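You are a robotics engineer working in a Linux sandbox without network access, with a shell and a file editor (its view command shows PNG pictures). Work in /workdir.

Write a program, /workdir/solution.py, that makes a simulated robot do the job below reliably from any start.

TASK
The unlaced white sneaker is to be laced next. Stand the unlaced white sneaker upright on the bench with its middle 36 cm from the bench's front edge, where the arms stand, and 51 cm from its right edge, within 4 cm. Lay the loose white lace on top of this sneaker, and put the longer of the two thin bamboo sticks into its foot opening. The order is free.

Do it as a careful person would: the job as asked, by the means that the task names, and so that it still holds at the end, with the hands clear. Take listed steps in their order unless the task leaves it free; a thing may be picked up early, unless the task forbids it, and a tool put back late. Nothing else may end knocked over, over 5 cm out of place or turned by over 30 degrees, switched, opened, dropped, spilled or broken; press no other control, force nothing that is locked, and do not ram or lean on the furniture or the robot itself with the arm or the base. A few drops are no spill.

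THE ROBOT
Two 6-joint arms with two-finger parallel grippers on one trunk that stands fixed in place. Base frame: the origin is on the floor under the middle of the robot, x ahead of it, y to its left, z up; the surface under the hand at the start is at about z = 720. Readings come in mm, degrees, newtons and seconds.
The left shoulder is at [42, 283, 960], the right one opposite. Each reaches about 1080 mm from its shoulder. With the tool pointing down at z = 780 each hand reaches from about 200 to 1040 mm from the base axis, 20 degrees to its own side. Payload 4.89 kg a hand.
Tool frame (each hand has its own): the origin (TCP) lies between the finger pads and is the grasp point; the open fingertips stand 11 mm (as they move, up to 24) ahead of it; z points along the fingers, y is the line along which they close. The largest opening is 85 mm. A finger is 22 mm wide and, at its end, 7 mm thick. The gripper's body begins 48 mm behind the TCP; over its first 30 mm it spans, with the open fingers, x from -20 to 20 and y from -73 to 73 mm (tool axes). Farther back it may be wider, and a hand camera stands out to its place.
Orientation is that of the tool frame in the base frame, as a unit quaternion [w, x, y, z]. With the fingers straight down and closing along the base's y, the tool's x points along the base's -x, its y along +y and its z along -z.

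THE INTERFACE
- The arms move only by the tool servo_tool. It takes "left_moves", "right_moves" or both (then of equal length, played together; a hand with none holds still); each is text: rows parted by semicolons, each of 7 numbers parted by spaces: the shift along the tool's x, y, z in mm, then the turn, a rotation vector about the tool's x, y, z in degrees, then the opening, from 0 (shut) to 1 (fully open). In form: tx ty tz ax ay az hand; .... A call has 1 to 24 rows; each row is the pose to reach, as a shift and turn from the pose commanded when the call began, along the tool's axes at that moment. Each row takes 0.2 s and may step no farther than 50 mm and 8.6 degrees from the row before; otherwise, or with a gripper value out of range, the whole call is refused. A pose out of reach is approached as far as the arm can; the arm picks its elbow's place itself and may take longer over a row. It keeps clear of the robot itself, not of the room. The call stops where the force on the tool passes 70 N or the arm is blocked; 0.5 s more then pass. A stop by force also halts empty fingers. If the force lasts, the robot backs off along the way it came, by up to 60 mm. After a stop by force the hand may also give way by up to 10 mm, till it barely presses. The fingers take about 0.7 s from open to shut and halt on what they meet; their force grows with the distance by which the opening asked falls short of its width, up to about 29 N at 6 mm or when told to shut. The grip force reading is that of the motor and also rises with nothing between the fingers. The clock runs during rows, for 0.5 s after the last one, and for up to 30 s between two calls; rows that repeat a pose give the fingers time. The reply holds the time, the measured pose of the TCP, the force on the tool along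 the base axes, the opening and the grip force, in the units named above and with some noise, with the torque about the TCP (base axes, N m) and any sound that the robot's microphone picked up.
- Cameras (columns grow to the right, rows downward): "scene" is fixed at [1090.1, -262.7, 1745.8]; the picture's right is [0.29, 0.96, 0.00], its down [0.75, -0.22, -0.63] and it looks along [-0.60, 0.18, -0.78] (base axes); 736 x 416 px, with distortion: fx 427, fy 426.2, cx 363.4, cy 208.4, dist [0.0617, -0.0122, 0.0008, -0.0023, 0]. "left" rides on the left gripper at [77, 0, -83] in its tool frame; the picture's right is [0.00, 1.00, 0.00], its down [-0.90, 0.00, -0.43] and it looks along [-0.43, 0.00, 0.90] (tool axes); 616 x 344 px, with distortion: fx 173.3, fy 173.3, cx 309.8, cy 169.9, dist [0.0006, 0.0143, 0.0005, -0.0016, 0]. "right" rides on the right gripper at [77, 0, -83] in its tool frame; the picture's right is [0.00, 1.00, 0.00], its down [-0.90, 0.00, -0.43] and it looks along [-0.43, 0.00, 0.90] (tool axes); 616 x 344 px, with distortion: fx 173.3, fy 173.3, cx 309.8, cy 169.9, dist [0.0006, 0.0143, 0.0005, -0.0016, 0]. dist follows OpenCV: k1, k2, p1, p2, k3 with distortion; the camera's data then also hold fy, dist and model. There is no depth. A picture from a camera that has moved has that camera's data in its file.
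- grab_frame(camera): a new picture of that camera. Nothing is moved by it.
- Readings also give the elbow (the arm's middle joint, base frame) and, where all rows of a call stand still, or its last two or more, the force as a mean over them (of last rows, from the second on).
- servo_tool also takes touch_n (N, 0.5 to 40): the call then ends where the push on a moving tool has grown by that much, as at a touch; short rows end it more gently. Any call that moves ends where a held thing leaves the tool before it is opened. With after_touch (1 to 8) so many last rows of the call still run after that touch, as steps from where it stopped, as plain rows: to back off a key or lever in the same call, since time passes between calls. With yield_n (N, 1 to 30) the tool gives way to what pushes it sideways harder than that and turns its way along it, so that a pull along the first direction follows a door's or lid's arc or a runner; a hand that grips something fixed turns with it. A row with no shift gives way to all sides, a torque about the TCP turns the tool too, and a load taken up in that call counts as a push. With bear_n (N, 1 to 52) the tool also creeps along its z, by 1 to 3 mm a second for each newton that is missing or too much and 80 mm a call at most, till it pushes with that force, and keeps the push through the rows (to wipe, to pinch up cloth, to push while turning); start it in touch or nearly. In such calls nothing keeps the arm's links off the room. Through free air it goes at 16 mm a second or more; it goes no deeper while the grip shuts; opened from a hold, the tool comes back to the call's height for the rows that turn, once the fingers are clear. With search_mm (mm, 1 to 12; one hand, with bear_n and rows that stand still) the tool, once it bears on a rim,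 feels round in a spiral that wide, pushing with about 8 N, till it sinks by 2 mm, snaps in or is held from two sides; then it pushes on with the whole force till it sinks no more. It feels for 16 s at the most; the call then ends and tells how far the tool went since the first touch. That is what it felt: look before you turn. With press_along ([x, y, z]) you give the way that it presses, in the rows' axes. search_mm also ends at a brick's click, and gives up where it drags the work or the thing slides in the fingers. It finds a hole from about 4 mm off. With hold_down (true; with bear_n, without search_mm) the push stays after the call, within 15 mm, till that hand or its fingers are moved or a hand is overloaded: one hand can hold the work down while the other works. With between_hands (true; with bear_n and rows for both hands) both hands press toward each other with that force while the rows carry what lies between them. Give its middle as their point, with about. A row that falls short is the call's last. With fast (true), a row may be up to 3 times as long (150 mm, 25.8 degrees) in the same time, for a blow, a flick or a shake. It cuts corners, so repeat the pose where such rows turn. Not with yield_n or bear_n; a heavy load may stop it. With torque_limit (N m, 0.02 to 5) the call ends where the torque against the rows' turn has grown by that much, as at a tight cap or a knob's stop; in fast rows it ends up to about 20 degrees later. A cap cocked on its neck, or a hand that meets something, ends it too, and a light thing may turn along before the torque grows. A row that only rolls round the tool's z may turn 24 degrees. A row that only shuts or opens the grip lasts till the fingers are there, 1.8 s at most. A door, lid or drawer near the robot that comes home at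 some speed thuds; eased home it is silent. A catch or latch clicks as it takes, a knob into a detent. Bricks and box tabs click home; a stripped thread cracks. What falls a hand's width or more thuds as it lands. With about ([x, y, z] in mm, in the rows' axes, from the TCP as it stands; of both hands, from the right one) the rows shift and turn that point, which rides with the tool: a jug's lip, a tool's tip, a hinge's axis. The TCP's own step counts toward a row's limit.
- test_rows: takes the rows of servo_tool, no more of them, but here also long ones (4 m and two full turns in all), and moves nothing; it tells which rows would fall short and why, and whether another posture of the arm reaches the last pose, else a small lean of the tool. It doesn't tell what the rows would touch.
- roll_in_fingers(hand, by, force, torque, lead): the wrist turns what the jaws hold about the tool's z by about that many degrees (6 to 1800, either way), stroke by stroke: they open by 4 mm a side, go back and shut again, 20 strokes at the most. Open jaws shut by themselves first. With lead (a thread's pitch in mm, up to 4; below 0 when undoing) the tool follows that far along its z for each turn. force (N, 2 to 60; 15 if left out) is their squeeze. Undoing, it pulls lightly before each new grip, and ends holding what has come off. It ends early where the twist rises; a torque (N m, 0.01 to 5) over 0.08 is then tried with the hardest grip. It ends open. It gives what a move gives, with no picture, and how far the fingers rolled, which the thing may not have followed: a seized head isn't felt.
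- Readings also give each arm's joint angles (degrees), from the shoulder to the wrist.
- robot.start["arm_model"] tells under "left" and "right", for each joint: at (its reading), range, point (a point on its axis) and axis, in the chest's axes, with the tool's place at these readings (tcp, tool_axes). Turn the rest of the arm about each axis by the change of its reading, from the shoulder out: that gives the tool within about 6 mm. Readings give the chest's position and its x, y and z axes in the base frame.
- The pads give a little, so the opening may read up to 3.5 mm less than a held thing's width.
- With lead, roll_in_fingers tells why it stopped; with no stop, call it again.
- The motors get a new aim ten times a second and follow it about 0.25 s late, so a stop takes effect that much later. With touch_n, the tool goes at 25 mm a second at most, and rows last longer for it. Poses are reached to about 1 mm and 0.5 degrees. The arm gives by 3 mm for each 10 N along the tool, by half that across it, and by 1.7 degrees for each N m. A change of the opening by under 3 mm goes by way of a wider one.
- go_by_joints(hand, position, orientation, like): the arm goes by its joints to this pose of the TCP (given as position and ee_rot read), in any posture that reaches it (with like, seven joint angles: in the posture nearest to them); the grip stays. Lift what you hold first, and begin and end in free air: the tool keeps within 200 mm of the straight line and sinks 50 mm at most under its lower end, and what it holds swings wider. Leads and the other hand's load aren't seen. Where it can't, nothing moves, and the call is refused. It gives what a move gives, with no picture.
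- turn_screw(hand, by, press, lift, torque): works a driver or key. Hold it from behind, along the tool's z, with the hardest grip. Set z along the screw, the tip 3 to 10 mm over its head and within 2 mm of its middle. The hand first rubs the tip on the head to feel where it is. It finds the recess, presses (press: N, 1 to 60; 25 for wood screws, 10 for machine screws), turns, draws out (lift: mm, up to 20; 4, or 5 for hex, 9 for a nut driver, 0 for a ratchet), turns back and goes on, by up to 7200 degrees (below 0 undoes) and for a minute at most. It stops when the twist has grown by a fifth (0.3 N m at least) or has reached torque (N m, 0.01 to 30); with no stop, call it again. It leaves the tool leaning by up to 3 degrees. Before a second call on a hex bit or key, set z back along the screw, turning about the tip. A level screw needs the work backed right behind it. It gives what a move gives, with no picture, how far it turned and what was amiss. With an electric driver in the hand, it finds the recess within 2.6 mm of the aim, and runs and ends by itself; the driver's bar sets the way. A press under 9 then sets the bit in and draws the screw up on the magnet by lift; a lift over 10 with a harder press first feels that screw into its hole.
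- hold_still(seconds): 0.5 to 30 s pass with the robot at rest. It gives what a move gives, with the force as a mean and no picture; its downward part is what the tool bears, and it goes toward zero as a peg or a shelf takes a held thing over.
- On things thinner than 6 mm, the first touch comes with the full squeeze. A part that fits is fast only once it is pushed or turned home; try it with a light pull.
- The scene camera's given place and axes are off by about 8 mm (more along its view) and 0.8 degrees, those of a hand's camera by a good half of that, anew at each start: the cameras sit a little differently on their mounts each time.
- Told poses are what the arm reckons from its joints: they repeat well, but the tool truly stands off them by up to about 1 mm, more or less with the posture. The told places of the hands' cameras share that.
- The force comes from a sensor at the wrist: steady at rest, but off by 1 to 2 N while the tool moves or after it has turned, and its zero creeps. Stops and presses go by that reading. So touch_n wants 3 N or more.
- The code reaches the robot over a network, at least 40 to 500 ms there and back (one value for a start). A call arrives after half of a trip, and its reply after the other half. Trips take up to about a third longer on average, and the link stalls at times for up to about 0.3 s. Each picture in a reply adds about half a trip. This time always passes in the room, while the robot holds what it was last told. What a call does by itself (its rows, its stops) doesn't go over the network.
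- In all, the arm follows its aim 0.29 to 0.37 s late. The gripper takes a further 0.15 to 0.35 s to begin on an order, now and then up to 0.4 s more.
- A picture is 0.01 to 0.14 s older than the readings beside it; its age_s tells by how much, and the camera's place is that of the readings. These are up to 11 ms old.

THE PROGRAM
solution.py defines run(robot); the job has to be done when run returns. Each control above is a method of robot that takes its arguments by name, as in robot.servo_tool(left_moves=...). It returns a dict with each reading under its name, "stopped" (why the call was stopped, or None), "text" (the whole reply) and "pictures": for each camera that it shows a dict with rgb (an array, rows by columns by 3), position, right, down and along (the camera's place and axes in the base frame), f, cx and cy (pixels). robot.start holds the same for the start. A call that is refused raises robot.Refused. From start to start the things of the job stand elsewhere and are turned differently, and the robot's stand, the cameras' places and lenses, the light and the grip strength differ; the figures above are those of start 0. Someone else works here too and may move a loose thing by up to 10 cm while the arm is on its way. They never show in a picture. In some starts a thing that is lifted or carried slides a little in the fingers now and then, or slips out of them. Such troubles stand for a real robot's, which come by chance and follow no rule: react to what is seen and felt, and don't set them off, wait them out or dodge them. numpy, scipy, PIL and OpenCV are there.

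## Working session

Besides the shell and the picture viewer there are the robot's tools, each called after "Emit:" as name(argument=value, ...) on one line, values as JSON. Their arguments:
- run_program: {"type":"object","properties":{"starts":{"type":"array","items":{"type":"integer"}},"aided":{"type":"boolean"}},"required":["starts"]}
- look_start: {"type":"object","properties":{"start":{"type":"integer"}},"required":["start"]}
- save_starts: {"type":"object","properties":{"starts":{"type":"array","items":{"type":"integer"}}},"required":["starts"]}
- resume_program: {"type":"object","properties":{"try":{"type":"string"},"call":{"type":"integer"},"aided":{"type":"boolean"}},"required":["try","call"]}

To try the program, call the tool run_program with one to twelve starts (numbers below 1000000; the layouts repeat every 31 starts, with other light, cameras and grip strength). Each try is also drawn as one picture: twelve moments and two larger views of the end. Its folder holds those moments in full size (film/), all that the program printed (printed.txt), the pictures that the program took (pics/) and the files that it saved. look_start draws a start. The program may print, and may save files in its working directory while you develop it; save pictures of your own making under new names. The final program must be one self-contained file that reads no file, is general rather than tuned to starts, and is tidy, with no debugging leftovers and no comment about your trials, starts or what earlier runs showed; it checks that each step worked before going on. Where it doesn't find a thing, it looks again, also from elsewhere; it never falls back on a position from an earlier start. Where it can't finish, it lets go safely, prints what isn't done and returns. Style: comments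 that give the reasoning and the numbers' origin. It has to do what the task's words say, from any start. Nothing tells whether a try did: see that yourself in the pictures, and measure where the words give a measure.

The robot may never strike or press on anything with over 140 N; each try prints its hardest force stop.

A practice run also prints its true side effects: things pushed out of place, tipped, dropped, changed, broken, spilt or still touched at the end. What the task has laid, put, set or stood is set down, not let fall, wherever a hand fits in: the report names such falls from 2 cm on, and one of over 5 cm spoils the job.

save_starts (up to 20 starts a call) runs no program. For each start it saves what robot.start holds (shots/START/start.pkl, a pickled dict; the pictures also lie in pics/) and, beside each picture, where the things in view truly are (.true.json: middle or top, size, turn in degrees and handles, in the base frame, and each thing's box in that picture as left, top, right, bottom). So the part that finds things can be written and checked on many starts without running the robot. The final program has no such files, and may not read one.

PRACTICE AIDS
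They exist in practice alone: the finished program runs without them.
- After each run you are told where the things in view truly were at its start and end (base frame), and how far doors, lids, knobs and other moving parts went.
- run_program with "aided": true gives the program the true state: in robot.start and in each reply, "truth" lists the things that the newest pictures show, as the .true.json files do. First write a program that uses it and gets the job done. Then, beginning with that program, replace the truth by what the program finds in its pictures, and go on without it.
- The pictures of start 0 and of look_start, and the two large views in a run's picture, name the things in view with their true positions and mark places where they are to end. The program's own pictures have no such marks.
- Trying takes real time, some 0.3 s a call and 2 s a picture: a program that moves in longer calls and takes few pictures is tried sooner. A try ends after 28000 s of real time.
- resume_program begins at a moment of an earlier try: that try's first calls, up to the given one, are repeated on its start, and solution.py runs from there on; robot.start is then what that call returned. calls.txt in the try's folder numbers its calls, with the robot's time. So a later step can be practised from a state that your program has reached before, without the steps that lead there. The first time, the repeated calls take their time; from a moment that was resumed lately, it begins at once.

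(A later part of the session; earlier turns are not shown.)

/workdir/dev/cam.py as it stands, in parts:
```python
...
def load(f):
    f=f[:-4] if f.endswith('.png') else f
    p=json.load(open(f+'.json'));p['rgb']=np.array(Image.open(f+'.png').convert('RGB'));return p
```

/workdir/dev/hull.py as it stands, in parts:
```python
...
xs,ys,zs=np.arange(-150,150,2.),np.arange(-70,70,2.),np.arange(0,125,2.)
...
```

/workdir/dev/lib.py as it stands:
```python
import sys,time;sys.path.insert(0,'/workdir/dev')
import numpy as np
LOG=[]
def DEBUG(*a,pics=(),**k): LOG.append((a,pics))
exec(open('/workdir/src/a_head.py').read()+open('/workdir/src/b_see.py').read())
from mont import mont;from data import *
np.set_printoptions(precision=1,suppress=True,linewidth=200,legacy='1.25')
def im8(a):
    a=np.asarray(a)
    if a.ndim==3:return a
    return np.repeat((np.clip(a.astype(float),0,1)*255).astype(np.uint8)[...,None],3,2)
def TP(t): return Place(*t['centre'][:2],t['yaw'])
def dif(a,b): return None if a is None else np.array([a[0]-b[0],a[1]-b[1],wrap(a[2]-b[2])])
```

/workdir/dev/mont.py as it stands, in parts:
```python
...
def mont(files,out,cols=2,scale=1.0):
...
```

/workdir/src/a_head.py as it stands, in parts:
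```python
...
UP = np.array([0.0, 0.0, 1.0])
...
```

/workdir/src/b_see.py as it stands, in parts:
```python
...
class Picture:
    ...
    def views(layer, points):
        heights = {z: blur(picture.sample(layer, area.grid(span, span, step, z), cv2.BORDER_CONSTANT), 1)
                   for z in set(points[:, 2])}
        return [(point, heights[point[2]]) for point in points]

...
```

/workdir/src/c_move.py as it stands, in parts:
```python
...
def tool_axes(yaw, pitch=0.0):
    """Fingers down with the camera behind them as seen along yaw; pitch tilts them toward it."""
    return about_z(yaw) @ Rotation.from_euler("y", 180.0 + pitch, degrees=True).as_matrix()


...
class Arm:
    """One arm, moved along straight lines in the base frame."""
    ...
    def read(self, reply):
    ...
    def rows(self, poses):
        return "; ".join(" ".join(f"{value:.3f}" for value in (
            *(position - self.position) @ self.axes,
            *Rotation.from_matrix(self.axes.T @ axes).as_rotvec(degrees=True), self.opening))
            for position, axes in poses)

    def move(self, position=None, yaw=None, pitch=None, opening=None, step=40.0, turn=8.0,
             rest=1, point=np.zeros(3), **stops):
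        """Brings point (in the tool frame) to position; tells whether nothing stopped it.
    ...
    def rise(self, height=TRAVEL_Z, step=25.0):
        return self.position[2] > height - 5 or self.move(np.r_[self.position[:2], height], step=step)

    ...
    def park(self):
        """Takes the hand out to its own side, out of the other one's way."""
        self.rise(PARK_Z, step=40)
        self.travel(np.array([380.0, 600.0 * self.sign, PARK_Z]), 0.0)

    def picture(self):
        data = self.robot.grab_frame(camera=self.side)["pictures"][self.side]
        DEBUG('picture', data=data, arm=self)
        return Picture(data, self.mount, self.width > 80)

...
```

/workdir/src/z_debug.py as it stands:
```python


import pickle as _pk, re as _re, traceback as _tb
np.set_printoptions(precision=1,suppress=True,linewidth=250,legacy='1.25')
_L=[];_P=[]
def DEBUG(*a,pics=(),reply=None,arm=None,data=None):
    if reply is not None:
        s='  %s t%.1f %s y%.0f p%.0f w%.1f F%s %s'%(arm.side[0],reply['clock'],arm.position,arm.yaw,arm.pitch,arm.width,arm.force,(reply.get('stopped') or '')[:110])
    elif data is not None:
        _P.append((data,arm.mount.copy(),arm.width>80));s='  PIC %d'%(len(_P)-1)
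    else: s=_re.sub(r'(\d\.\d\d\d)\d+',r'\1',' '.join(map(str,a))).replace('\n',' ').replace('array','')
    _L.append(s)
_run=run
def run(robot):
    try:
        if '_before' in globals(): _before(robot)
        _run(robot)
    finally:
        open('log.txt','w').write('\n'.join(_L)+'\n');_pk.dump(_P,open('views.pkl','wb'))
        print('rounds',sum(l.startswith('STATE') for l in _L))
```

```bash
cd /workdir && cat dev/mont.py && cat > dev/inhand.py <<'E'
import sys;sys.path.insert(0,'/workdir/dev')
from lib import *
import pickle,glob,re
from PIL import Image,ImageDraw
V=[]
for d in sys.argv[1:]:
    d='/workdir/runs/'+d
    L=open(d+'/log.txt').read().split('\n');P=pickle.load(open(d+'/views.pkl','rb'))
    i=max(i for i,l in enumerate(L) if l.startswith('LACEGRIP'))
    n=int([l for l in L[:i] if l.startswith('  PIC')][-1].split()[1])
    for k,box in ((n,(208,90,408,260)),(n+1,(158,89,458,344)),(n+2,(198,10,418,197)),(n+3,(198,10,418,197))):
        im=Image.fromarray(np.asarray(P[k][0]['rgb'],np.uint8)).crop(box).resize((400,340),Image.LANCZOS);ImageDraw.Draw(im).text((3,3),d.split('/')[-1],fill=(255,255,0));V.append(np.array(im))
mont(V,'/tmp/a.png',4,1)
E
python3 dev/inhand.py 011_start1 011_start5 011_start10 011_start12
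```

```text
import sys,glob,numpy as np
from PIL import Image,ImageDraw
def mont(files,out,cols=2,scale=1.0):
    ims=[(Image.open(f).convert('RGB') if isinstance(f,str) else Image.fromarray(f)) for f in files]
    w=int(max(i.width for i in ims)*scale);h=int(max(i.height for i in ims)*scale)
    rows=(len(ims)+cols-1)//cols
    M=Image.new('RGB',(w*cols,h*rows))
    for k,i in enumerate(ims):
        i=i.resize((int(i.width*scale),int(i.height*scale)),Image.LANCZOS)
        if isinstance(files[k],str): ImageDraw.Draw(i).text((3,3),'/'.join(files[k].split('/')[-3::2]),fill=(255,255,0))
        M.paste(i,((k%cols)*w,(k//cols)*h))
    M.save(out)
if __name__=='__main__':
    mont(sys.argv[4:],sys.argv[1],int(sys.argv[2]),float(sys.argv[3]))
```

View /tmp/a.png

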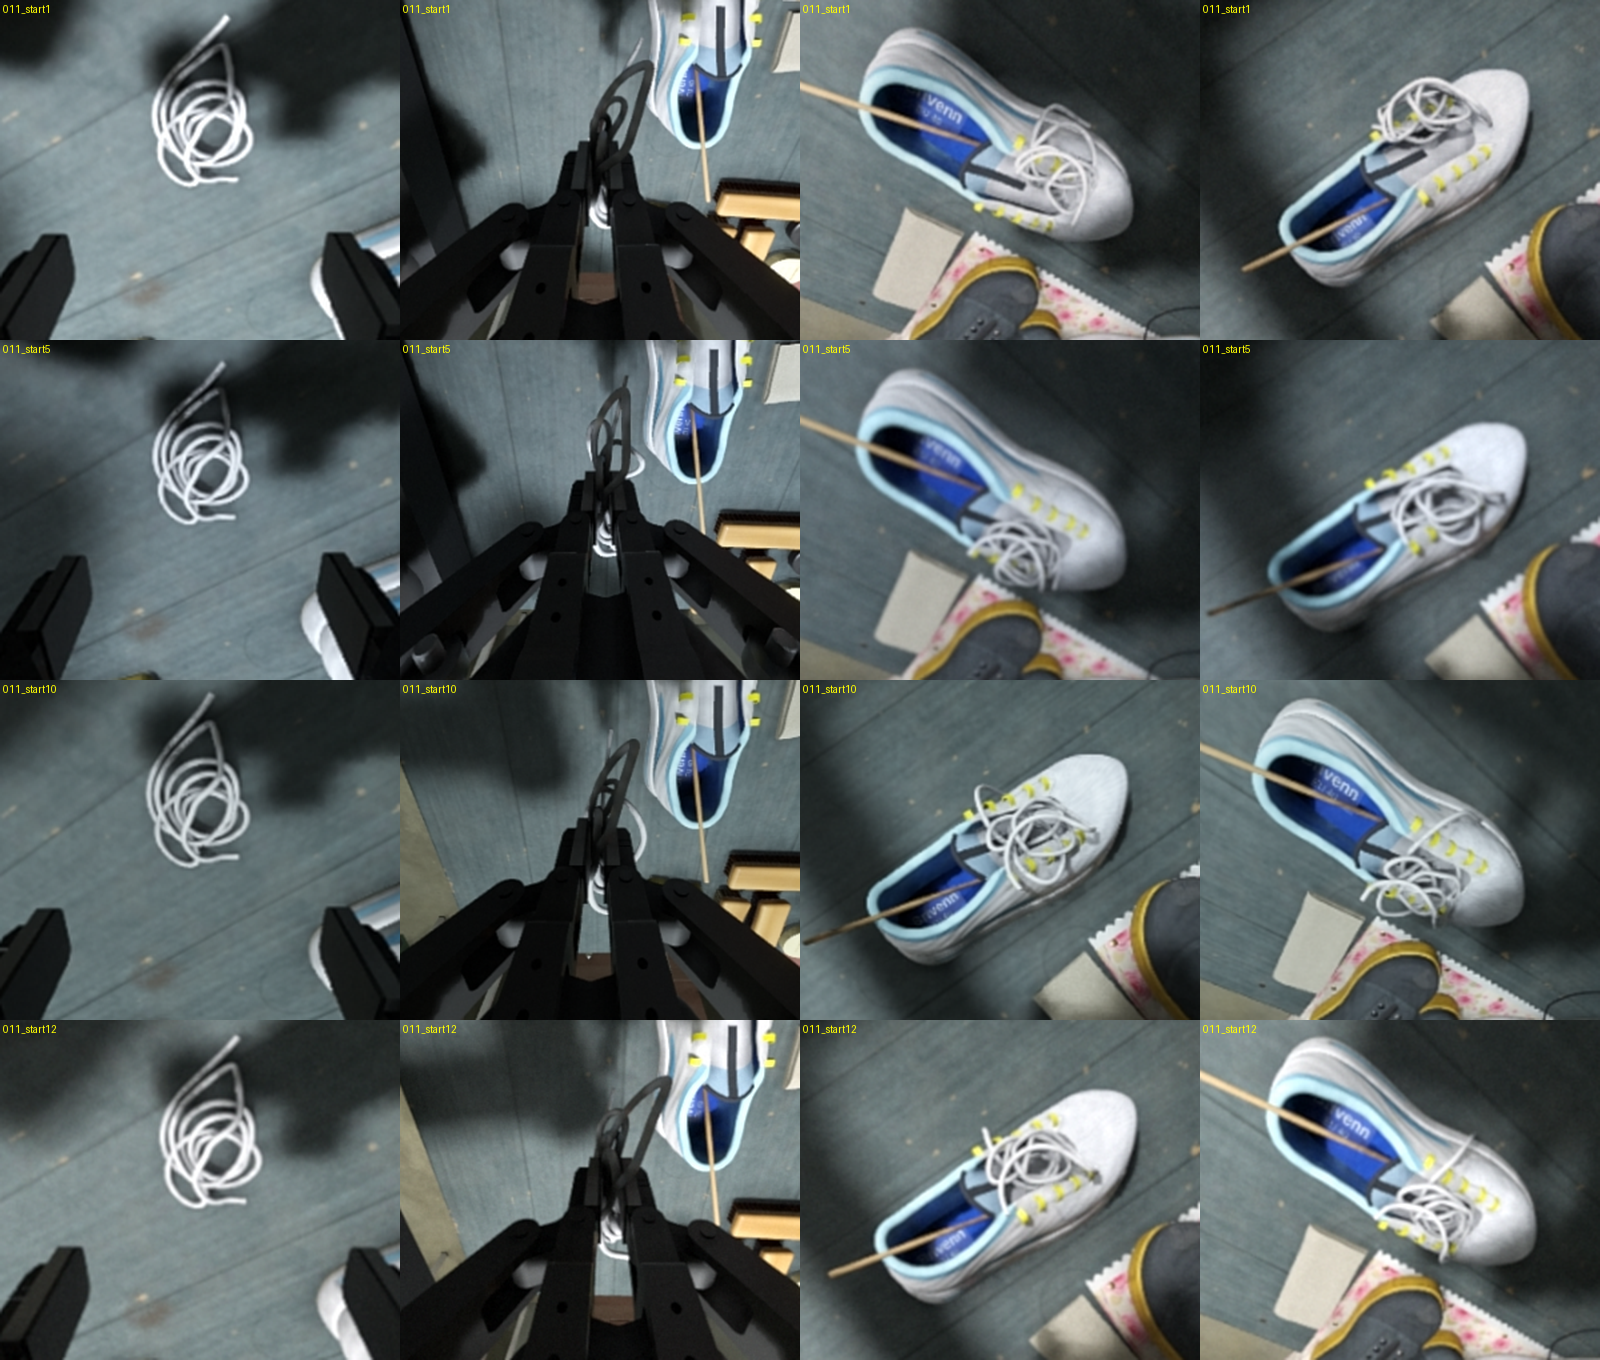

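```bash
cd /workdir && sed -n '88,104p' runs/011_start1/calls.txt | cut -c1-120; ls dev; cat dev/build.py; cat > dev/x_open.py <<'E'
def _run(robot):
    arm=Arm(robot,'left');arm.opening=0
    arm.picture()
    arm.move(arm.position + 3 * UP, opening=0.3, rest=2);arm.picture()
    arm.move(opening=0.6);arm.picture()
    arm.move(opening=1.0);arm.picture()
    arm.move(arm.position+20*UP,step=10);arm.picture()
    arm.rise(step=10);arm.picture()
E
python3 dev/build.py dev dev/x_open.py
```

```text
88 198.6 s grab_frame
b_see_v1.py
base.py
build.py
c4.pkl
cam.py
data.py
ed.py
ends.py
hull.npy
hull.py
inhand.py
lib.py
mock.py
mont.py
pr.sh
sum.py
tri.py
import sys,re
s=''.join(open('/workdir/src/'+f).read() for f in('a_head.py','b_see.py','c_move.py','d_job.py'))
if sys.argv[1]=='final':
    s=''.join(l for l in s.splitlines(True) if not l.lstrip().startswith('DEBUG('))
else:
    s+=open('/workdir/src/z_debug.py').read()
    for f in sys.argv[2:]: s+=open(f).read()
compile(s,'solution.py','exec');open('/workdir/solution.py','w').write(s);print(len(s.splitlines()),'lines')
1026 lines
```

```bash
cd /workdir && sed -n '66,82p' runs/011_start1/calls.txt | cut -c1-120
```

```text
66 149.6 s servo_tool
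67 151.0 s servo_tool
68 153.6 s servo_tool
69 157.0 s servo_tool
70 159.9 s servo_tool
71 160.1 s grab_frame
72 163.1 s servo_tool
73 165.3 s servo_tool
74 169.7 s servo_tool
75 171.0 s servo_tool
76 172.5 s servo_tool
77 174.2 s servo_tool
78 176.0 s servo_tool
79 178.8 s servo_tool
80 180.8 s servo_tool
81 185.4 s servo_tool
82 189.0 s servo_tool
```

Emit:
resume_program(try="011_start1", call=75)

```text
start 1: the program ran to its end; ended at 182 s after 11 calls; force stops 0; side effects: none; picture: runs/012_start1/film.png
truly, at the start (base frame, mm): unlaced white sneaker middle [288.0, 253.0, 773.0], turned 47.0 degrees; workbench top [485.0, 30.0, 720.0], turned -90.0 degrees; white lace middle [301.0, -207.0, 727.0]; bamboo lacing stick middle [520.0, 175.0, 722.0], turned 65.0 degrees; striped lace middle [629.0, 347.0, 750.0]; white sneaker middle [641.0, 295.0, 773.0], turned -54.0 degrees; beige skate shoe middle [900.0, 475.0, 867.0], turned 19.0 degrees; orange-heeled running shoe middle [941.0, 388.0, 849.0], turned 11.0 degrees; blue palm brush middle [799.0, 282.0, 735.0], turned -65.0 degrees; beige skate shoe middle [880.0, 507.0, 777.0], turned 13.0 degrees
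truly, at the end (base frame, mm): unlaced white sneaker middle [480.0, -63.0, 773.0], turned 92.0 degrees; workbench top [485.0, 30.0, 720.0], turned -90.0 degrees; white lace middle [461.0, -39.0, 801.0]; bamboo lacing stick middle [486.0, -144.0, 795.0], turned 93.0 degrees; shoe cleaner spray trigger middle [460.0, -481.0, 900.0], turned to -0.0 degrees (shut 0.0, open 20.0); cream polishing rag middle [672.0, -83.0, 726.0], its own corners [[593.0, -57.0, 723.0], [595.0, -58.0, 729.0], [744.0, -46.0, 729.0], [742.0, -44.0, 723.0]], 55% lying open; black canvas shoe middle [707.0, 19.0, 764.0], turned 169.0 degrees; shoe cleaner spray middle [470.0, -510.0, 832.0], turned -70.0 degrees; black canvas shoe middle [768.0, 110.0, 764.0], turned -6.0 degrees; brown dusting brush middle [655.0, -335.0, 737.0], turned -2.0 degrees; sponge middle [500.0, -400.0, 736.0]; white sneaker middle [641.0, 295.0, 773.0], turned -54.0 degrees; pale buffing brush middle [595.0, -460.0, 737.0], turned -95.0 degrees; striped lace middle [629.0, 347.0, 750.0]
truly, parts that move: shoe cleaner spray trigger turns from 0 (shut) to 20 (open) degrees: -0 at the start, -0 to -0 on the way, -0 at the end
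rounds 0
```

```bash
cd /workdir && cat > dev/seq.py <<'E'
import sys;sys.path.insert(0,'/workdir/dev')
from lib import *
import pickle
from PIL import Image
V=[]
for d in sys.argv[1:]:
    P=pickle.load(open('/workdir/runs/'+d+'/views.pkl','rb'))
    V+=[np.array(Image.fromarray(np.asarray(p[0]['rgb'],np.uint8)).crop((200,95,420,295)).resize((300,273),Image.LANCZOS)) for p in P]
mont(V,'/tmp/a.png',len(P),1)
E
python3 dev/seq.py 012_start1
```

```text
(no output)
```

View /tmp/a.png

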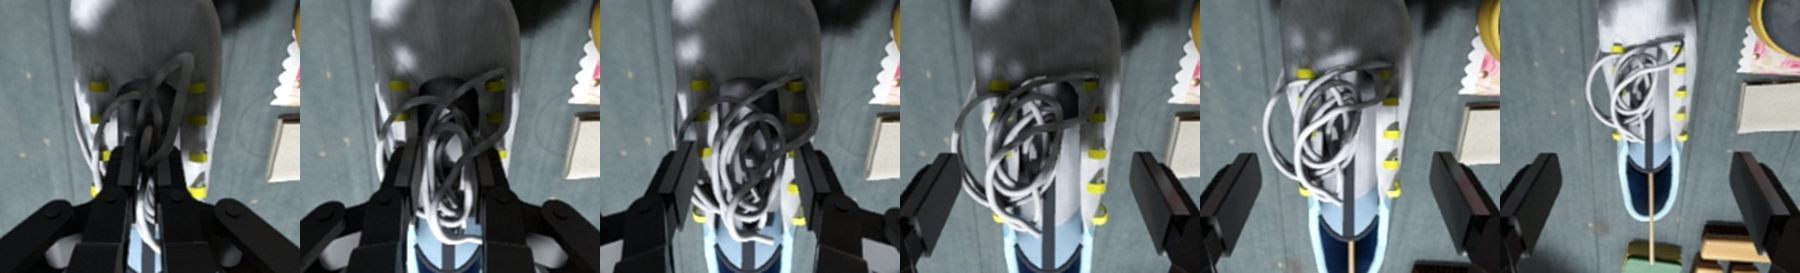

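```bash
cd /workdir && cat > dev/x_open.py <<'E'
def _run(robot):
    arm=min((Arm(robot,s) for s in ('left','right')),key=lambda a:a.width);arm.opening=0
    p=arm.position
    for dz,o in ((3,.3),(1,.6),(-9,1.0),(-2,.6),(0,1.0)):
        arm.move(p+dz*UP,opening=o,rest=2);arm.picture()
    arm.rise(step=10);arm.picture()
E
python3 dev/build.py dev dev/x_open.py; for s in 5 10 12 41; do t=$(grep "as was asked" runs/011_start$s/log.txt | tail -1 | sed 's/.* t\([0-9.]*\) \[.*/\1/'); grep " $t s" runs/011_start$s/calls.txt; done
```

```text
1024 lines
76 168.9 s servo_tool
78 189.9 s servo_tool
94 197.1 s servo_tool
126 267.9 s servo_tool
```

Emit:
resume_program(try="011_start1", call=75)

```text
start 1: the program ran to its end; ended at 183 s after 12 calls; force stops 0; side effects: none; picture: runs/013_start1/film.png
truly, at the start (base frame, mm): unlaced white sneaker middle [288.0, 253.0, 773.0], turned 47.0 degrees; workbench top [485.0, 30.0, 720.0], turned -90.0 degrees; white lace middle [301.0, -207.0, 727.0]; bamboo lacing stick middle [520.0, 175.0, 722.0], turned 65.0 degrees; striped lace middle [629.0, 347.0, 750.0]; white sneaker middle [641.0, 295.0, 773.0], turned -54.0 degrees; beige skate shoe middle [900.0, 475.0, 867.0], turned 19.0 degrees; orange-heeled running shoe middle [941.0, 388.0, 849.0], turned 11.0 degrees; blue palm brush middle [799.0, 282.0, 735.0], turned -65.0 degrees; beige skate shoe middle [880.0, 507.0, 777.0], turned 13.0 degrees
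truly, at the end (base frame, mm): unlaced white sneaker middle [479.0, -63.0, 773.0], turned 92.0 degrees; workbench top [485.0, 30.0, 720.0], turned -90.0 degrees; white lace middle [465.0, -38.0, 800.0]; bamboo lacing stick middle [485.0, -125.0, 788.0], turned 94.0 degrees; shoe cleaner spray trigger middle [460.0, -481.0, 900.0], turned to -0.0 degrees (shut 0.0, open 20.0); cream polishing rag middle [672.0, -83.0, 726.0], its own corners [[593.0, -57.0, 723.0], [595.0, -58.0, 729.0], [744.0, -46.0, 729.0], [742.0, -44.0, 723.0]], 55% lying open; black canvas shoe middle [707.0, 19.0, 764.0], turned 169.0 degrees; shoe cleaner spray middle [470.0, -510.0, 832.0], turned -70.0 degrees; black canvas shoe middle [768.0, 110.0, 764.0], turned -6.0 degrees; brown dusting brush middle [655.0, -335.0, 737.0], turned -2.0 degrees; sponge middle [500.0, -400.0, 736.0]; white sneaker middle [641.0, 295.0, 773.0], turned -54.0 degrees; pale buffing brush middle [595.0, -460.0, 737.0], turned -95.0 degrees; striped lace middle [629.0, 347.0, 750.0]
truly, parts that move: shoe cleaner spray trigger turns from 0 (shut) to 20 (open) degrees: -0 at the start, -0 to -0 on the way, -0 at the end
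rounds 0
```

Emit:
resume_program(try="011_start5", call=76)

```text
start 5: the program ran to its end; ended at 180 s after 12 calls; force stops 0; side effects: none; picture: runs/014_start5/film.png
truly, at the start (base frame, mm): unlaced white sneaker middle [335.0, 15.0, 773.0], turned -87.0 degrees; workbench top [485.0, -20.0, 720.0], turned -90.0 degrees; white lace middle [301.0, -257.0, 727.0]; bamboo lacing stick middle [520.0, 125.0, 722.0], turned 65.0 degrees; shoe cleaner spray trigger middle [460.0, -531.0, 900.0], turned to -0.0 degrees (shut 0.0, open 20.0); brown dusting brush middle [655.0, -385.0, 737.0], turned -2.0 degrees; white sneaker middle [641.0, 245.0, 773.0], turned -54.0 degrees; sponge middle [500.0, -450.0, 736.0]; striped lace middle [629.0, 297.0, 750.0]; shoe cleaner spray middle [470.0, -560.0, 832.0], turned -70.0 degrees; cream polishing rag middle [672.0, -133.0, 726.0], its own corners [[593.0, -107.0, 723.0], [595.0, -108.0, 729.0], [744.0, -96.0, 729.0], [742.0, -94.0, 723.0]], 55% lying open; pale buffing brush middle [595.0, -510.0, 737.0], turned -95.0 degrees; black polishing brush middle [670.0, -515.0, 737.0], turned -86.0 degrees; lid of the black polish middle [765.0, -450.0, 735.0], turned -90.0 degrees
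truly, at the end (base frame, mm): unlaced white sneaker middle [485.0, -119.0, 773.0], turned 90.0 degrees; white lace middle [499.0, -89.0, 801.0]; bamboo lacing stick middle [488.0, -208.0, 799.0], turned 90.0 degrees; shoe cleaner spray trigger middle [460.0, -531.0, 900.0], turned to -0.0 degrees (shut 0.0, open 20.0); cream polishing rag middle [672.0, -133.0, 726.0], its own corners [[593.0, -107.0, 723.0], [595.0, -108.0, 729.0], [744.0, -96.0, 729.0], [742.0, -94.0, 723.0]], 55% lying open; black canvas shoe middle [707.0, -31.0, 764.0], turned 169.0 degrees; shoe cleaner spray middle [470.0, -560.0, 832.0], turned -70.0 degrees; black canvas shoe middle [768.0, 60.0, 764.0], turned -6.0 degrees; brown dusting brush middle [655.0, -385.0, 737.0], turned -2.0 degrees; sponge middle [500.0, -450.0, 736.0]; white sneaker middle [641.0, 245.0, 773.0], turned -54.0 degrees; pale buffing brush middle [595.0, -510.0, 737.0], turned -95.0 degrees; striped lace middle [629.0, 297.0, 750.0]
truly, parts that move: shoe cleaner spray trigger turns from 0 (shut) to 20 (open) degrees: -0 at the start, -0 to -0 on the way, -0 at the end
rounds 0
```

```bash
cd /workdir && python3 dev/seq.py 013_start1 014_start5; grep -v PIC runs/013_start1/log.txt
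```

```text
  l t171.0 [478.4 -39.3 823.9] y-87 p0 w7.6 F[-0.6  0.4  2. ] stopped in row 3 (left hand): the force on the tool changed by as much as was asked; the commanded pose now li
  r t171.0 [ 381.6 -599.7 1081.9] y0 p0 w85.3 F[ 0.  -2.5  2.4] stopped in row 3 (left hand): the force on the tool changed by as much as was asked; the commanded pose now li
  l t172.4 [478.2 -39.1 826.5] y-87 p0 w25.6 F[ 0.3 -0.1 -0.1] 
  l t174.2 [478.  -39.3 824.9] y-87 p0 w51.7 F[ 0.3 -0.  -0.1] 
  l t176.0 [478.7 -39.2 815.1] y-87 p-0 w85.3 F[-0.3  0.3  3.2] 
  l t177.8 [479.4 -39.2 823. ] y-87 p-0 w52.1 F[1.3 0.2 1.2] 
  l t179.6 [476.9 -39.7 822.6] y-87 p-0 w84.8 F[ 0.1 -0.1  0. ] 
  l t182.7 [477.5 -39.8 909.9] y-87 p-0 w84.8 F[ 0.6  0.  -0.3] 
```

View /tmp/a.png

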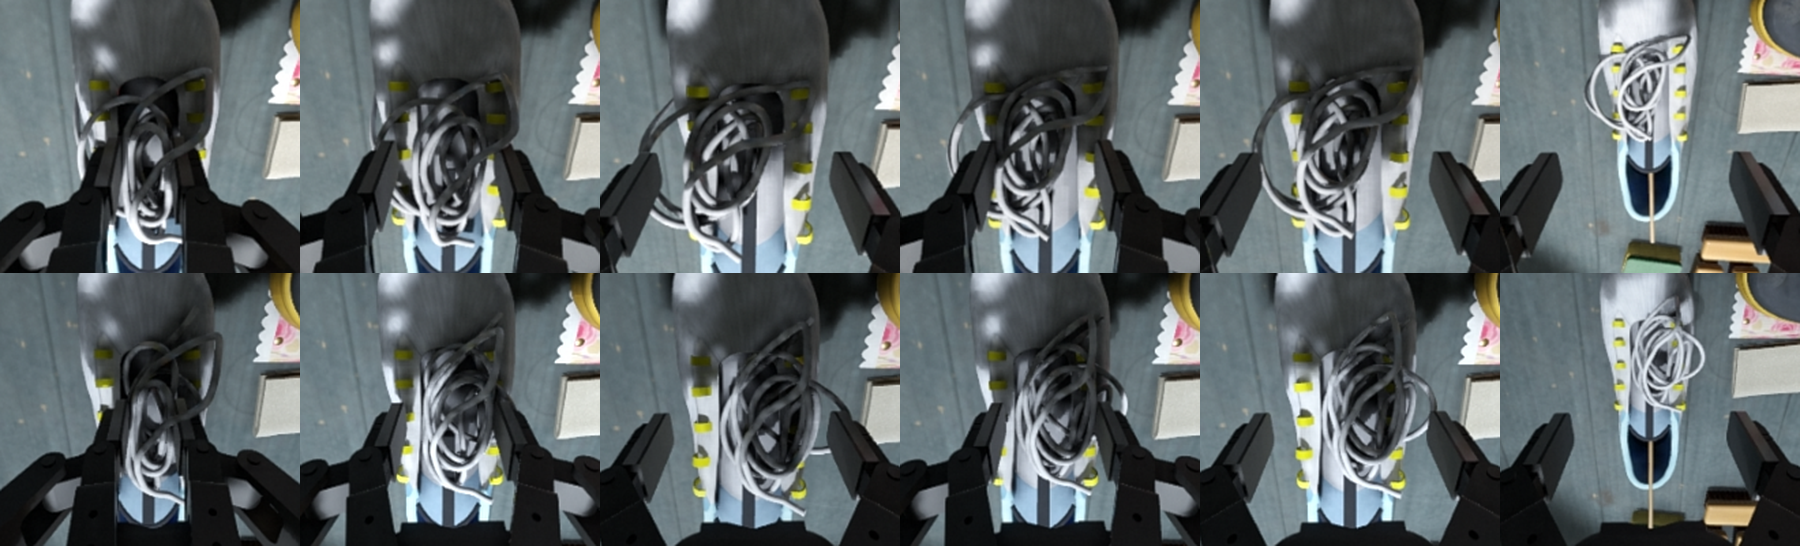

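View /workdir/runs/011_start5/film.png

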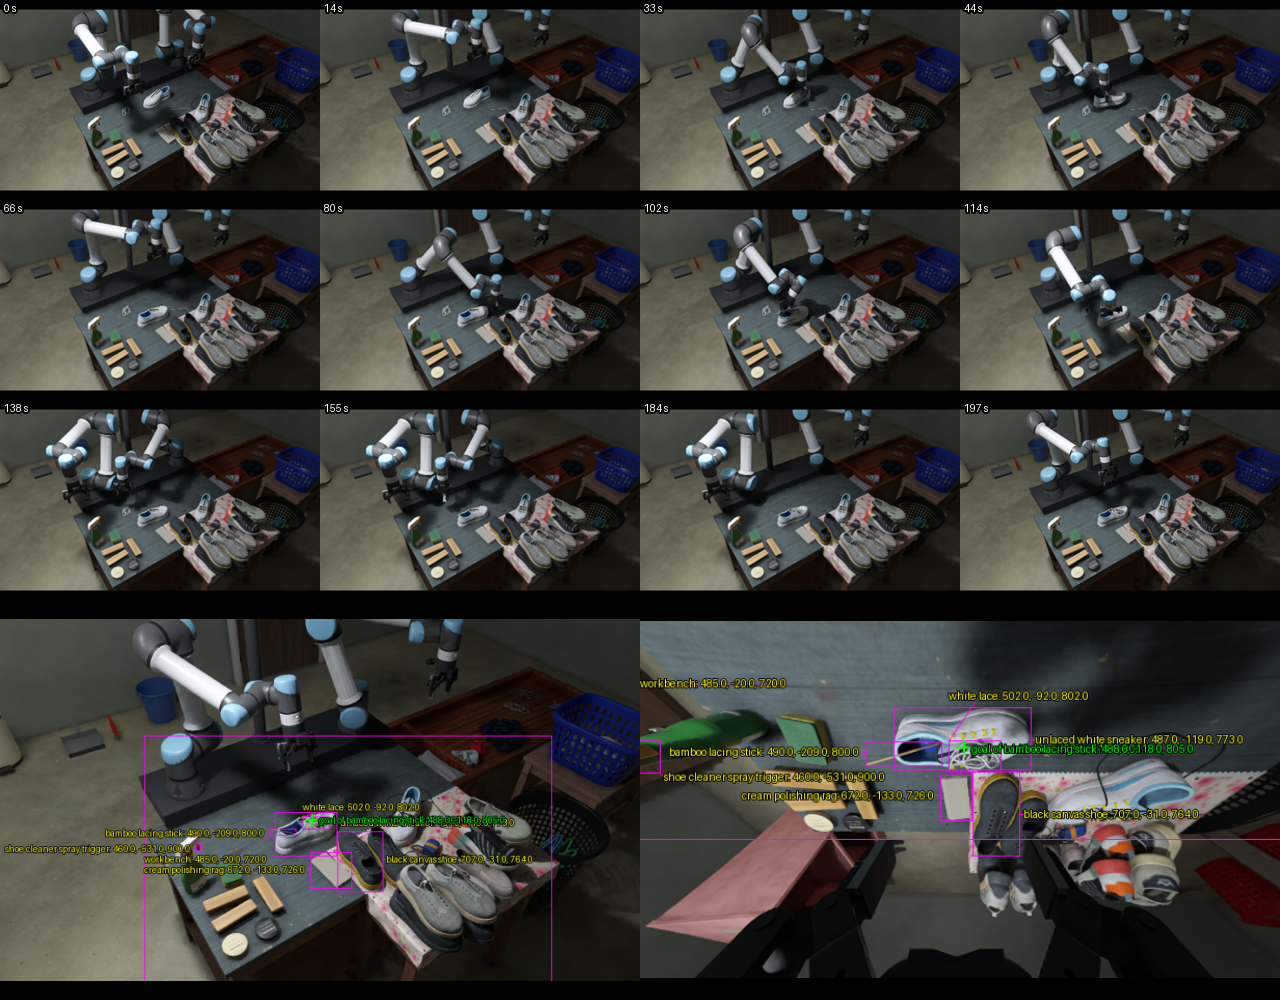

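```bash
cd /workdir && for s in 12 41; do echo == $s; awk '/^END/{p=1} /^GRIPS/{p=0} p' runs/011_start$s/log.txt | grep "^  [lr] \|STATE" | grep -v "w8[45]" | cut -c1-125; done; grep -B3 -A3 "p4[12] " runs/011_start5/log.txt | cut -c1-120
```

```text
== 12
  r t33.9 [440.3 253.  783.6] y45 p-0 w74.0 F[-0.1 -0.6  0.3] 
  r t35.8 [441.3 252.6 822.7] y46 p-0 w74.0 F[-0.5  0.1 -3.8] 
  r t38.0 [443.9 105.2 823.3] y46 p0 w74.0 F[-0.6  0.2 -3.2] 
  r t42.4 [413.4  26.1 825.8] y-89 p0 w41.5 F[-6.1 -0.9  4.9] stopped in row 18 (right hand): the held thing left the tool; t
  r t43.8 [414.2  26.4 825.9] y-89 p0 w39.6 F[-1.6  1.8  2.4] stopped in row 4 (right hand): the force on the tool changed by
  r t45.1 [414.7  26.5 826.5] y-89 p1 w37.9 F[-1.   1.1  3.6] stopped in row 4 (right hand): the force on the tool changed by
STATE Place(x=407.699, y=73.202, yaw=121.912) ["the sneaker isn't at its place", "the stick isn't in the foot opening", "the 
  r t68.3 [433.3  34.1 784.3] y-59 p0 w73.6 F[ 0.2 -0.6  0.2] 
  r t70.1 [433.2  35.2 821.9] y-59 p-0 w73.6 F[ 0.5 -0.9 -3.6] 
  r t72.0 [483.  -56.3 822. ] y-59 p0 w73.6 F[ 0.1 -0.3 -3.3] 
  r t73.7 [460.2 -62.7 822.3] y-90 p-0 w73.6 F[ 0.2 -0.7 -2.9] 
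  r t75.9 [ 585.  -109.6  822.1] y-90 p-0 w73.6 F[-0.2 -0.4 -3.2] 
  r t79.6 [ 585.2 -109.3  784.6] y-90 p0 w73.6 F[ 0.2 -0.9  0.2] 
STATE Place(x=583.099, y=-62.853, yaw=90.358) ["the stick isn't in the foot opening", "the lace isn't on the sneaker"]
== 41
  r t38.2 [318.9 148.7 784. ] y-89 p0 w73.9 F[ 0.8 -0.5  0.5] 
  r t40.3 [318.8 149.4 822.2] y-89 p0 w73.9 F[ 0.5 -0.7 -3.8] 
  r t43.8 [464.3  36.1 828.1] y-90 p0 w56.3 F[-6.3  5.7 13.7] 
  r t45.3 [465.6  35.  828. ] y-90 p0 w56.0 F[0.7 1.9 1.8] stopped in row 4 (right hand): the force on the tool changed by as
  r t46.8 [465.2  34.6 828.4] y-90 p0 w56.0 F[-0.5  2.9  2.7] stopped in row 4 (right hand): the force on the tool changed by
STATE Place(x=463.527, y=3.068, yaw=-91.746) ["the sneaker isn't at its place", "the stick isn't in the foot opening", "the l
  r t72.6 [463.   48.1 783.9] y89 p0 w73.9 F[-0.8 -0.1  1.2] 
  r t74.7 [463.5  47.9 821.4] y89 p0 w73.9 F[ 0.3  0.3 -3.4] 
  r t76.7 [513.7 -24.9 822.4] y89 p0 w73.9 F[ 0.3  0.6 -2.4] 
  r t82.1 [ 525.7 -115.   823. ] y-74 p1 w26.7 F[-3.6 -6.1  7.1] stopped in row 21 (right hand): the held thing left the tool
  r t83.9 [ 524.4 -114.6  908.6] y-74 p0 w9.9 F[-2.6 -2.4  0.6] 
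STATE Place(x=552.752, y=-86.778, yaw=148.358) ["the sneaker isn't at its place", "the stick isn't in the foot opening", "the
  r t104.5 [ 591.5 -109.8  785.6] y-32 p-0 w73.7 F[-0.5  0.3  1.2] 
  r t107.2 [ 591.  -110.1  821.5] y-32 p0 w60.9 F[-0.7 -0.3  1.9] 
  r t108.7 [ 591.  -110.   821.5] y-32 p0 w60.9 F[0.  0.  1.2] stopped in row 4 (right hand): the force on the tool changed b
STATE Place(x=557.143, y=-88.157, yaw=146.578) ["the sneaker isn't at its place", "the stick isn't in the foot opening", "the
  r t132.6 [ 595.8 -112.8  785.1] y-34 p0 w73.7 F[-0.8  0.3  2.7] 
  r t134.6 [ 595.  -112.8  821.1] y-34 p-0 w73.7 F[-1.3  0.4 -3.3] 
  r t135.9 [ 610.1 -124.6  822.2] y-34 p-0 w73.7 F[-0.7  0.4 -2.8] 
  r t138.5 [ 574.7 -144.9  822.5] y-90 p-0 w73.7 F[-0.5 -0.3 -1.5] 
  r t140.3 [ 639.  -160.6  821.9] y-90 p0 w73.7 F[-1.3 -0.5 -2.3] 
  r t144.0 [ 639.2 -161.4  784.8] y-90 p0 w73.7 F[0.8 0.6 1.3] 
STATE Place(x=637.118, y=-114.792, yaw=90.223) ["the stick isn't in the foot opening", "the lace isn't on the sneaker"]
cand Place(x=488.052, y=-118.918, yaw=90.193) 0.563
loops 10
TRACK Place(x=489.552, y=-119.612, yaw=90.218)
  r t95.8 [ 489.9 -301.1  951.7] y90 p42 w3.5 F[ 0.1 -0.2  1.1] 
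  r t101.5 [ 490.5 -231.7  856.6] y90 p42 w3.5 F[ 0.1 -0.5  0.4] 
  r t103.6 [ 490.2 -231.5  856.8] y90 p42 w25.9 F[-0.1 -0.4  0.3] 
  r t105.7 [ 490.  -198.9  893.4] y90 p42 w25.9 F[ 0.  -0.6 -0.1] 
  r t106.9 [ 490.  -198.5  910.2] y90 p42 w25.9 F[ 0.2  0.  -0.1] 
  r t110.4 [ 483.2 -133.7  992.5] y35 p-17 w85.0 F[-0.2 -0.1 -2.4] 
  PIC 12
  r t114.0 [ 601.2 -207.2  940.8] y-35 p27 w85.0 F[-1.6  0.1 -1.9] 
```

```bash
cd /workdir && tail -25 dev/hull.py; for r in runs/009_start4 runs/009_start41; do echo == $r; grep "^  [lr] \|STATE" $r/log.txt | grep -v "w8[45]" | head -24| cut -c1-125; done
```

```text
        m=np.zeros(im.shape[:2],np.uint8);cv2.fillConvexPoly(m,cv2.convexHull(proj(p,b@RS.T+S,c).astype(np.int32)),1);return m>0
    m=np.zeros(im.shape[:2],np.uint8)
    m[fill((-145,-60,0),(145,60,112))]=2
    m[fill((-130,-40,0),(120,40,50))]=3;m[fill((-125,-30,0),(0,30,95))]=3
    m[fill((-115,-25,5),(105,25,45))]=1;m[fill((-110,-22,5),(0,22,85))]=1
    cv2.grabCut(im,m,None,np.zeros((1,65)),np.zeros((1,65)),4,cv2.GC_INIT_WITH_MASK)
    f=ni.binary_fill_holes((m&1)>0)
    v=im.copy();v[f^ni.binary_erosion(f)]=(255,0,0);V.append(v)
    uv=proj(p,g@RS.T+S,c);u=np.round(uv).astype(int);ok=(u[...,0]>=0)&(u[...,0]<616)&(u[...,1]>=0)&(u[...,1]<344)
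    u[~ok]=0
    out+=ok&~f[u[...,1],u[...,0]]
    a=im.astype(float);cy=((a[...,2]-a[...,0])>22)&(a[...,1]>150)&(a[...,1]-a[...,0]>20)
    col+=ok&cy[u[...,1],u[...,0]];seen+=ok
mont(V[:12],'/tmp/a.png',3,0.85)
H=out<=1
np.save('dev/hull.npy',H)
for i in range(0,len(xs),5):
    s=H[i]
    if s.any():
        print(int(xs[i]),'top',zs[s.any(0)].max(),'|',' '.join('z%d:%d..%d'%(zs[k],ys[s[:,k]].min(),ys[s[:,k]].max()) for k in range(5,55,5) if s[:,k].any()))
fr=ni.gaussian_filter(col/np.maximum(seen,8),.7)
for a in range(-150,151,15):
    d=np.array([-np.cos(np.radians(a)),np.sin(np.radians(a))]);q=g[...,:2]-[-75,0]
    m=(np.abs(q@[d[1],-d[0]])<1.5)&(q@d>15)&(g[...,2]>60)
    i=np.argmax(np.where(m,fr,0));print(a,g.reshape(-1,3)[i],fr.ravel()[i].round(2))
== runs/009_start4
STATE Place(x=457.423, y=26.787, yaw=93.806) ["the sneaker isn't at its place", "the stick isn't in the foot opening", "the l
  l t31.9 [461.7 -17.9 785.5] y-87 p0 w74.0 F[0.8 0.6 4.3] 
  l t33.8 [462.1 -18.1 822.1] y-86 p0 w74.0 F[ 0.3  0.1 -3. ] 
  l t36.0 [ 460.2 -107.9  831.1] y-86 p-0 w0.0 F[-0.3  0.6  1.6] stopped in row 5 (left hand): the held thing left the tool; 
STATE Place(x=467.007, y=-22.238, yaw=95.729) ["the sneaker isn't at its place", "the stick isn't in the foot opening", "the 
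  l t62.0 [472.1 -65.6 785. ] y-84 p-0 w74.0 F[1.5 0.2 3.9] 
  l t65.0 [472.4 -65.4 823.1] y-84 p0 w59.1 F[0.3 0.6 2.7] 
  l t66.6 [ 477.9 -117.9  823.2] y-85 p0 w59.1 F[-0.3  5.2  5.2] 
  l t67.8 [ 474.2 -122.   823.4] y-89 p-0 w58.9 F[0.1 1.9 7.6] 
  l t69.9 [ 582.2 -165.8  823.5] y-90 p0 w58.9 F[-4.5  2.5  6.1] 
  l t71.1 [ 583.  -166.3  823.7] y-90 p0 w58.9 F[-1.8  0.3  1.1] stopped in row 2 (left hand): the force on the tool changed 
  l t72.3 [ 583.1 -166.3  823.7] y-90 p0 w58.9 F[-1.3 -0.5 -0.1] 
  l t73.5 [ 583.1 -166.3  823.7] y-90 p0 w58.9 F[-0.9 -0.4  0. ] stopped in row 3 (left hand): the force on the tool changed 
  l t74.7 [ 583.5 -166.3  823.9] y-90 p0 w58.9 F[ 0.1 -0.2 -0.1] 
  l t75.9 [ 583.5 -166.3  823.9] y-90 p0 w58.9 F[-0.2  0.5  0.6] stopped in row 3 (left hand): the force on the tool changed 
  l t77.0 [ 583.5 -166.3  823.9] y-90 p0 w58.9 F[-0.1  0.3  0.2] 
STATE Place(x=580.651, y=-122.742, yaw=90.319) ["the stick isn't in the foot opening", "the lace isn't on the sneaker"]
  l t96.5 [597.1  75.4 863.4] y65 p0 w21.6 F[ 1.8 -8.2 -1.4] 
  l t101.9 [597.1  76.1 752.7] y65 p0 w21.6 F[-0.2  0.   0.2] 
  l t104.1 [597.   76.1 744.2] y65 p0 w21.6 F[-0.6  0.3  1.4] stopped in row 8 (left hand): the force on the tool changed by 
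  l t106.1 [597.   76.1 744.3] y65 p0 w3.5 F[-0.1 -0.1  0.7] 
  l t109.4 [596.2  75.9 910.2] y65 p0 w3.5 F[ 0.3  0.3 -0.2] 
  l t112.2 [480.6 -61.5 927. ] y90 p0 w3.5 F[ 0.  -1.1  0.1] 
  l t116.5 [ 585.  -303.3  952. ] y91 p42 w3.5 F[-0.7  0.3 -1.3] 
== runs/009_start41
STATE Place(x=320.689, y=104.324, yaw=-89.407) ["the sneaker isn't at its place", "the stick isn't in the foot opening", "the
  l t120.1 [318.7 148.3 783.7] y-89 p0 w73.9 F[-0.9  0.2  1.2] 
  l t122.2 [319.1 149.  821.9] y-89 p-0 w73.9 F[ 0.   0.2 -3.6] 
  l t125.0 [465.4  35.2 820.9] y-89 p-0 w73.9 F[-0.4 -0.3 -2.8] 
  l t130.3 [456.6 -54.  822. ] y75 p-0 w73.9 F[-1.3 -2.7 -6.8] 
  l t131.8 [469.6 -55.1 821. ] y90 p0 w73.9 F[-1.3 -2.5 -7.3] 
  l t134.8 [ 639.6 -158.6  821.2] y90 p-0 w73.9 F[-1.4 -2.4 -7.6] 
  l t138.5 [ 639.8 -158.9  783.5] y90 p-0 w73.9 F[ 0.   0.6 -1.7] stopped in row 15 (left hand): the force on the tool change
```

```bash
cd /workdir && grep -n "xs=\|xs,ys" dev/hull.py | cut -c1-200; python3 - <<'E'
import numpy as np
H=np.load('dev/hull.npy');print(H.shape)
xs=np.arange(H.shape[0])*2-(H.shape[0]-1);zs=np.arange(H.shape[2])*2
for i in range(10,H.shape[0]//2+5,5):
    print(xs[i],' '.join('z%d:%d'%(zs[k],2*H[i,:,k].sum()) for k in range(5,55,5)))
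E
```

```text
9:xs,ys,zs=np.arange(-150,150,2.),np.arange(-70,70,2.),np.arange(0,125,2.)
10:g=np.stack(np.meshgrid(xs,ys,zs,indexing='ij'),-1)
(150, 70, 63)
-129 z10:56 z20:48 z30:48 z40:46 z50:42 z60:28 z70:16 z80:0 z90:0 z100:0
-119 z10:72 z20:66 z30:64 z40:60 z50:56 z60:52 z70:48 z80:42 z90:30 z100:0
-109 z10:76 z20:76 z30:70 z40:70 z50:66 z60:64 z70:60 z80:52 z90:48 z100:30
-99 z10:78 z20:82 z30:80 z40:74 z50:70 z60:68 z70:64 z80:60 z90:52 z100:32
-89 z10:80 z20:82 z30:80 z40:80 z50:68 z60:72 z70:68 z80:62 z90:50 z100:32
-79 z10:78 z20:82 z30:82 z40:78 z50:74 z60:68 z70:68 z80:62 z90:48 z100:28
-69 z10:82 z20:84 z30:80 z40:78 z50:76 z60:66 z70:68 z80:64 z90:44 z100:26
-59 z10:80 z20:82 z30:82 z40:78 z50:74 z60:70 z70:68 z80:62 z90:48 z100:26
-49 z10:80 z20:82 z30:82 z40:78 z50:74 z60:72 z70:68 z80:62 z90:48 z100:26
-39 z10:80 z20:82 z30:82 z40:78 z50:76 z60:74 z70:66 z80:64 z90:56 z100:28
-29 z10:84 z20:84 z30:84 z40:82 z50:78 z60:76 z70:68 z80:64 z90:58 z100:40
-19 z10:86 z20:84 z30:86 z40:84 z50:80 z60:74 z70:72 z80:66 z90:64 z100:44
-9 z10:90 z20:90 z30:88 z40:86 z50:82 z60:78 z70:74 z80:66 z90:54 z100:38
1 z10:94 z20:94 z30:92 z40:88 z50:82 z60:80 z70:74 z80:62 z90:54 z100:32
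```

```bash
cd /workdir && cat dev/data.py | head -20; python3 - <<'E'
import json,glob,numpy as np
for n in range(20):
    for f in glob.glob(f'shots/{n}/pics/*.true.json')+glob.glob(f'shots/{n}/*.true.json'):
        T=json.load(open(f));T=T if isinstance(T,list) else T.get('things',T)
        t=[t for t in T if 'unlaced' in t['name']]
        if t:
            t=t[0];c=np.array(t['centre'][:2]);a=np.radians(t['yaw']);g=c-45*np.array([np.cos(a),np.sin(a)])
            print(n,c,t['yaw'],g.round(),np.linalg.norm(g-[60,420]).round(),np.linalg.norm(g-[60,-420]).round());break
E
cat > dev/x_reach.py <<'E'
def _run(robot):
    A=[Arm(robot,s) for s in ('left','right')]
    for a in A:a.park()
    first=True
    for a in A:
      for foot in (A[0].foot,A[1].foot):
        for ang in (30,55):
          out=[]
          for yaw in (-120,-45,45,120):
            s=''
            for d in (200,230,260,290):
                p=np.r_[foot+d*np.array([np.cos(np.radians(ang)),-np.sign(foot[1])*np.sin(np.radians(ang))]),0]
                r=robot.test_rows(**{a.side+'_moves':a.rows([(np.array([450,0,1080.]),tool_axes(0)),(p+1000*UP,tool_axes(yaw)),(p+900*UP,tool_axes(yaw)),(p+770*UP,tool_axes(yaw))])})
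                if first or (d==200 and yaw==45 and ang==30):print({k:v for k,v in r.items() if k=='text' or first});first=False
                s+='x' if 'short' in r['text'] and 'no row' not in r['text'].lower() else '.'
            out.append(s)
          print(a.side,foot,ang,out)
    print(r['text'])
E
python3 dev/build.py dev dev/x_reach.py
```

```text
import pickle,glob
def survey():
    for f in sorted(glob.glob('/workdir/runs/008_*/views.pkl')):
        yield f.split('/')[-2],pickle.load(open(f,'rb'))
0 [317.  56.] -42.0 [284.  86.] 402.0 553.0
1 [288. 253.] 47.0 [257. 220.] 281.0 670.0
2 [329.  18.] -43.0 [296.  49.] 440.0 525.0
3 [326.  31.] 91.0 [327. -14.] 509.0 486.0
4 [458.  27.] 93.0 [460. -18.] 593.0 567.0
5 [335.  15.] -87.0 [333.  60.] 452.0 552.0
6 [427.  23.] 90.0 [427. -22.] 575.0 541.0
7 [357. 151.] 93.0 [359. 106.] 434.0 605.0
8 [389.  47.] 139.0 [423.  17.] 542.0 568.0
9 [344. 171.] 138.0 [377. 141.] 423.0 644.0
10 [322. 104.] -90.0 [322. 149.] 377.0 626.0
11 [318. 111.] 87.0 [316.  66.] 437.0 549.0
12 [410. 218.] -135.0 [442. 250.] 418.0 771.0
13 [242.  34.] 87.0 [240. -11.] 467.0 447.0
14 [339.  28.] -139.0 [373.  58.] 479.0 571.0
15 [299.  78.] 46.0 [268.  46.] 428.0 510.0
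16 [378. 158.] 130.0 [407. 124.] 456.0 645.0
17 [336.  35.] 179.0 [381.  34.] 502.0 556.0
18 [386. 167.] -92.0 [388. 212.] 388.0 712.0
19 [311. 166.] -166.0 [355. 177.] 382.0 666.0
1036 lines
```

Emit:
resume_program(try="011_start1", call=1)

```text
start 1: the program ran to its end; ended at 39 s after 130 calls; force stops 0; side effects: none; picture: runs/015_start1/film.png
truly, at the start (base frame, mm): unlaced white sneaker middle [288.0, 253.0, 773.0], turned 47.0 degrees; workbench top [485.0, 30.0, 720.0], turned -90.0 degrees; white lace middle [301.0, -207.0, 727.0]; bamboo lacing stick middle [520.0, 175.0, 722.0], turned 65.0 degrees; striped lace middle [629.0, 347.0, 750.0]; white sneaker middle [641.0, 295.0, 773.0], turned -54.0 degrees; beige skate shoe middle [900.0, 475.0, 867.0], turned 19.0 degrees; orange-heeled running shoe middle [941.0, 388.0, 849.0], turned 11.0 degrees; blue palm brush middle [799.0, 282.0, 735.0], turned -65.0 degrees; beige skate shoe middle [880.0, 507.0, 777.0], turned 13.0 degrees
truly, at the end (base frame, mm): unlaced white sneaker middle [288.0, 253.0, 773.0], turned 47.0 degrees; workbench top [485.0, 30.0, 720.0], turned -90.0 degrees; white lace middle [301.0, -207.0, 727.0]; bamboo lacing stick middle [520.0, 175.0, 722.0], turned 65.0 degrees; shoe cleaner spray trigger middle [460.0, -481.0, 900.0], turned to -0.0 degrees (shut 0.0, open 20.0); shoe cleaner spray middle [470.0, -510.0, 832.0], turned -70.0 degrees; sponge middle [500.0, -400.0, 736.0]; pale buffing brush middle [595.0, -460.0, 737.0], turned -95.0 degrees
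truly, parts that move: shoe cleaner spray trigger turns from 0 (shut) to 20 (open) degrees: -0 at the start, -0 to -0 on the way, -0 at the end
{'stopped': None, 'text': "left hand would fall short: row 4 (row 4: the arm would meet the robot's body; short by 98.0 mm and 0.0 degrees; another posture of the arm reaches the last pose)", 'left hand would fall short': "row 4 (row 4: the arm would meet the robot's body; short by 98.0 mm and 0.0 degrees; another posture of the arm reaches the last pose)", 'pictures': {}}
{'text': "left hand would fall short: row 3, 4 (row 3: the arm would meet the robot's body; short by 18.0 mm and 0.0 degrees; another posture of the arm reaches the last pose)"}
left [ 60. 420.] 30 ['xxx.', 'xxx.', 'xxx.', 'xxx.']
left [ 60. 420.] 55 ['xxx.', 'xxx.', 'xxx.', 'xxx.']
{'text': 'left hand would fall short: row 2, 3, 4 (row 2: the arm would meet the other arm; short by 43.0 mm and 5.0 degrees; no clear posture reaches the last pose from here; it does with the tool turned by [0.0, 30.0, 0.0] degrees about the base axes)'}
left [  60. -420.] 30 ['xxx.', 'xxx.', 'xxxx', 'xxxx']
left [  60. -420.] 55 ['xxx.', 'xxxx', 'xxxx', 'xxxx']
{'text': 'right hand would fall short: row 2, 3, 4 (row 2: the arm would meet the other arm; short by 83.0 mm and 10.0 degrees; no clear posture reaches the last pose from here; it does with the tool turned by [0.0, 30.0, 0.0] degrees about the base axes)'}
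right [ 60. 420.] 30 ['xxxx', 'xxxx', 'xxx.', 'xxx.']
right [ 60. 420.] 55 ['xxxx', 'xxxx', 'xxxx', 'xxx.']
{'text': "right hand would fall short: row 3, 4 (row 3: the arm would meet the robot's body; short by 47.0 mm and 0.0 degrees; another posture of the arm reaches the last pose)"}
right [  60. -420.] 30 ['xxx.', 'xxx.', 'xxx.', 'xxx.']
right [  60. -420.] 55 ['xxx.', 'xxx.', 'xxx.', 'xxx.']
every row is in reach
rounds 0
```

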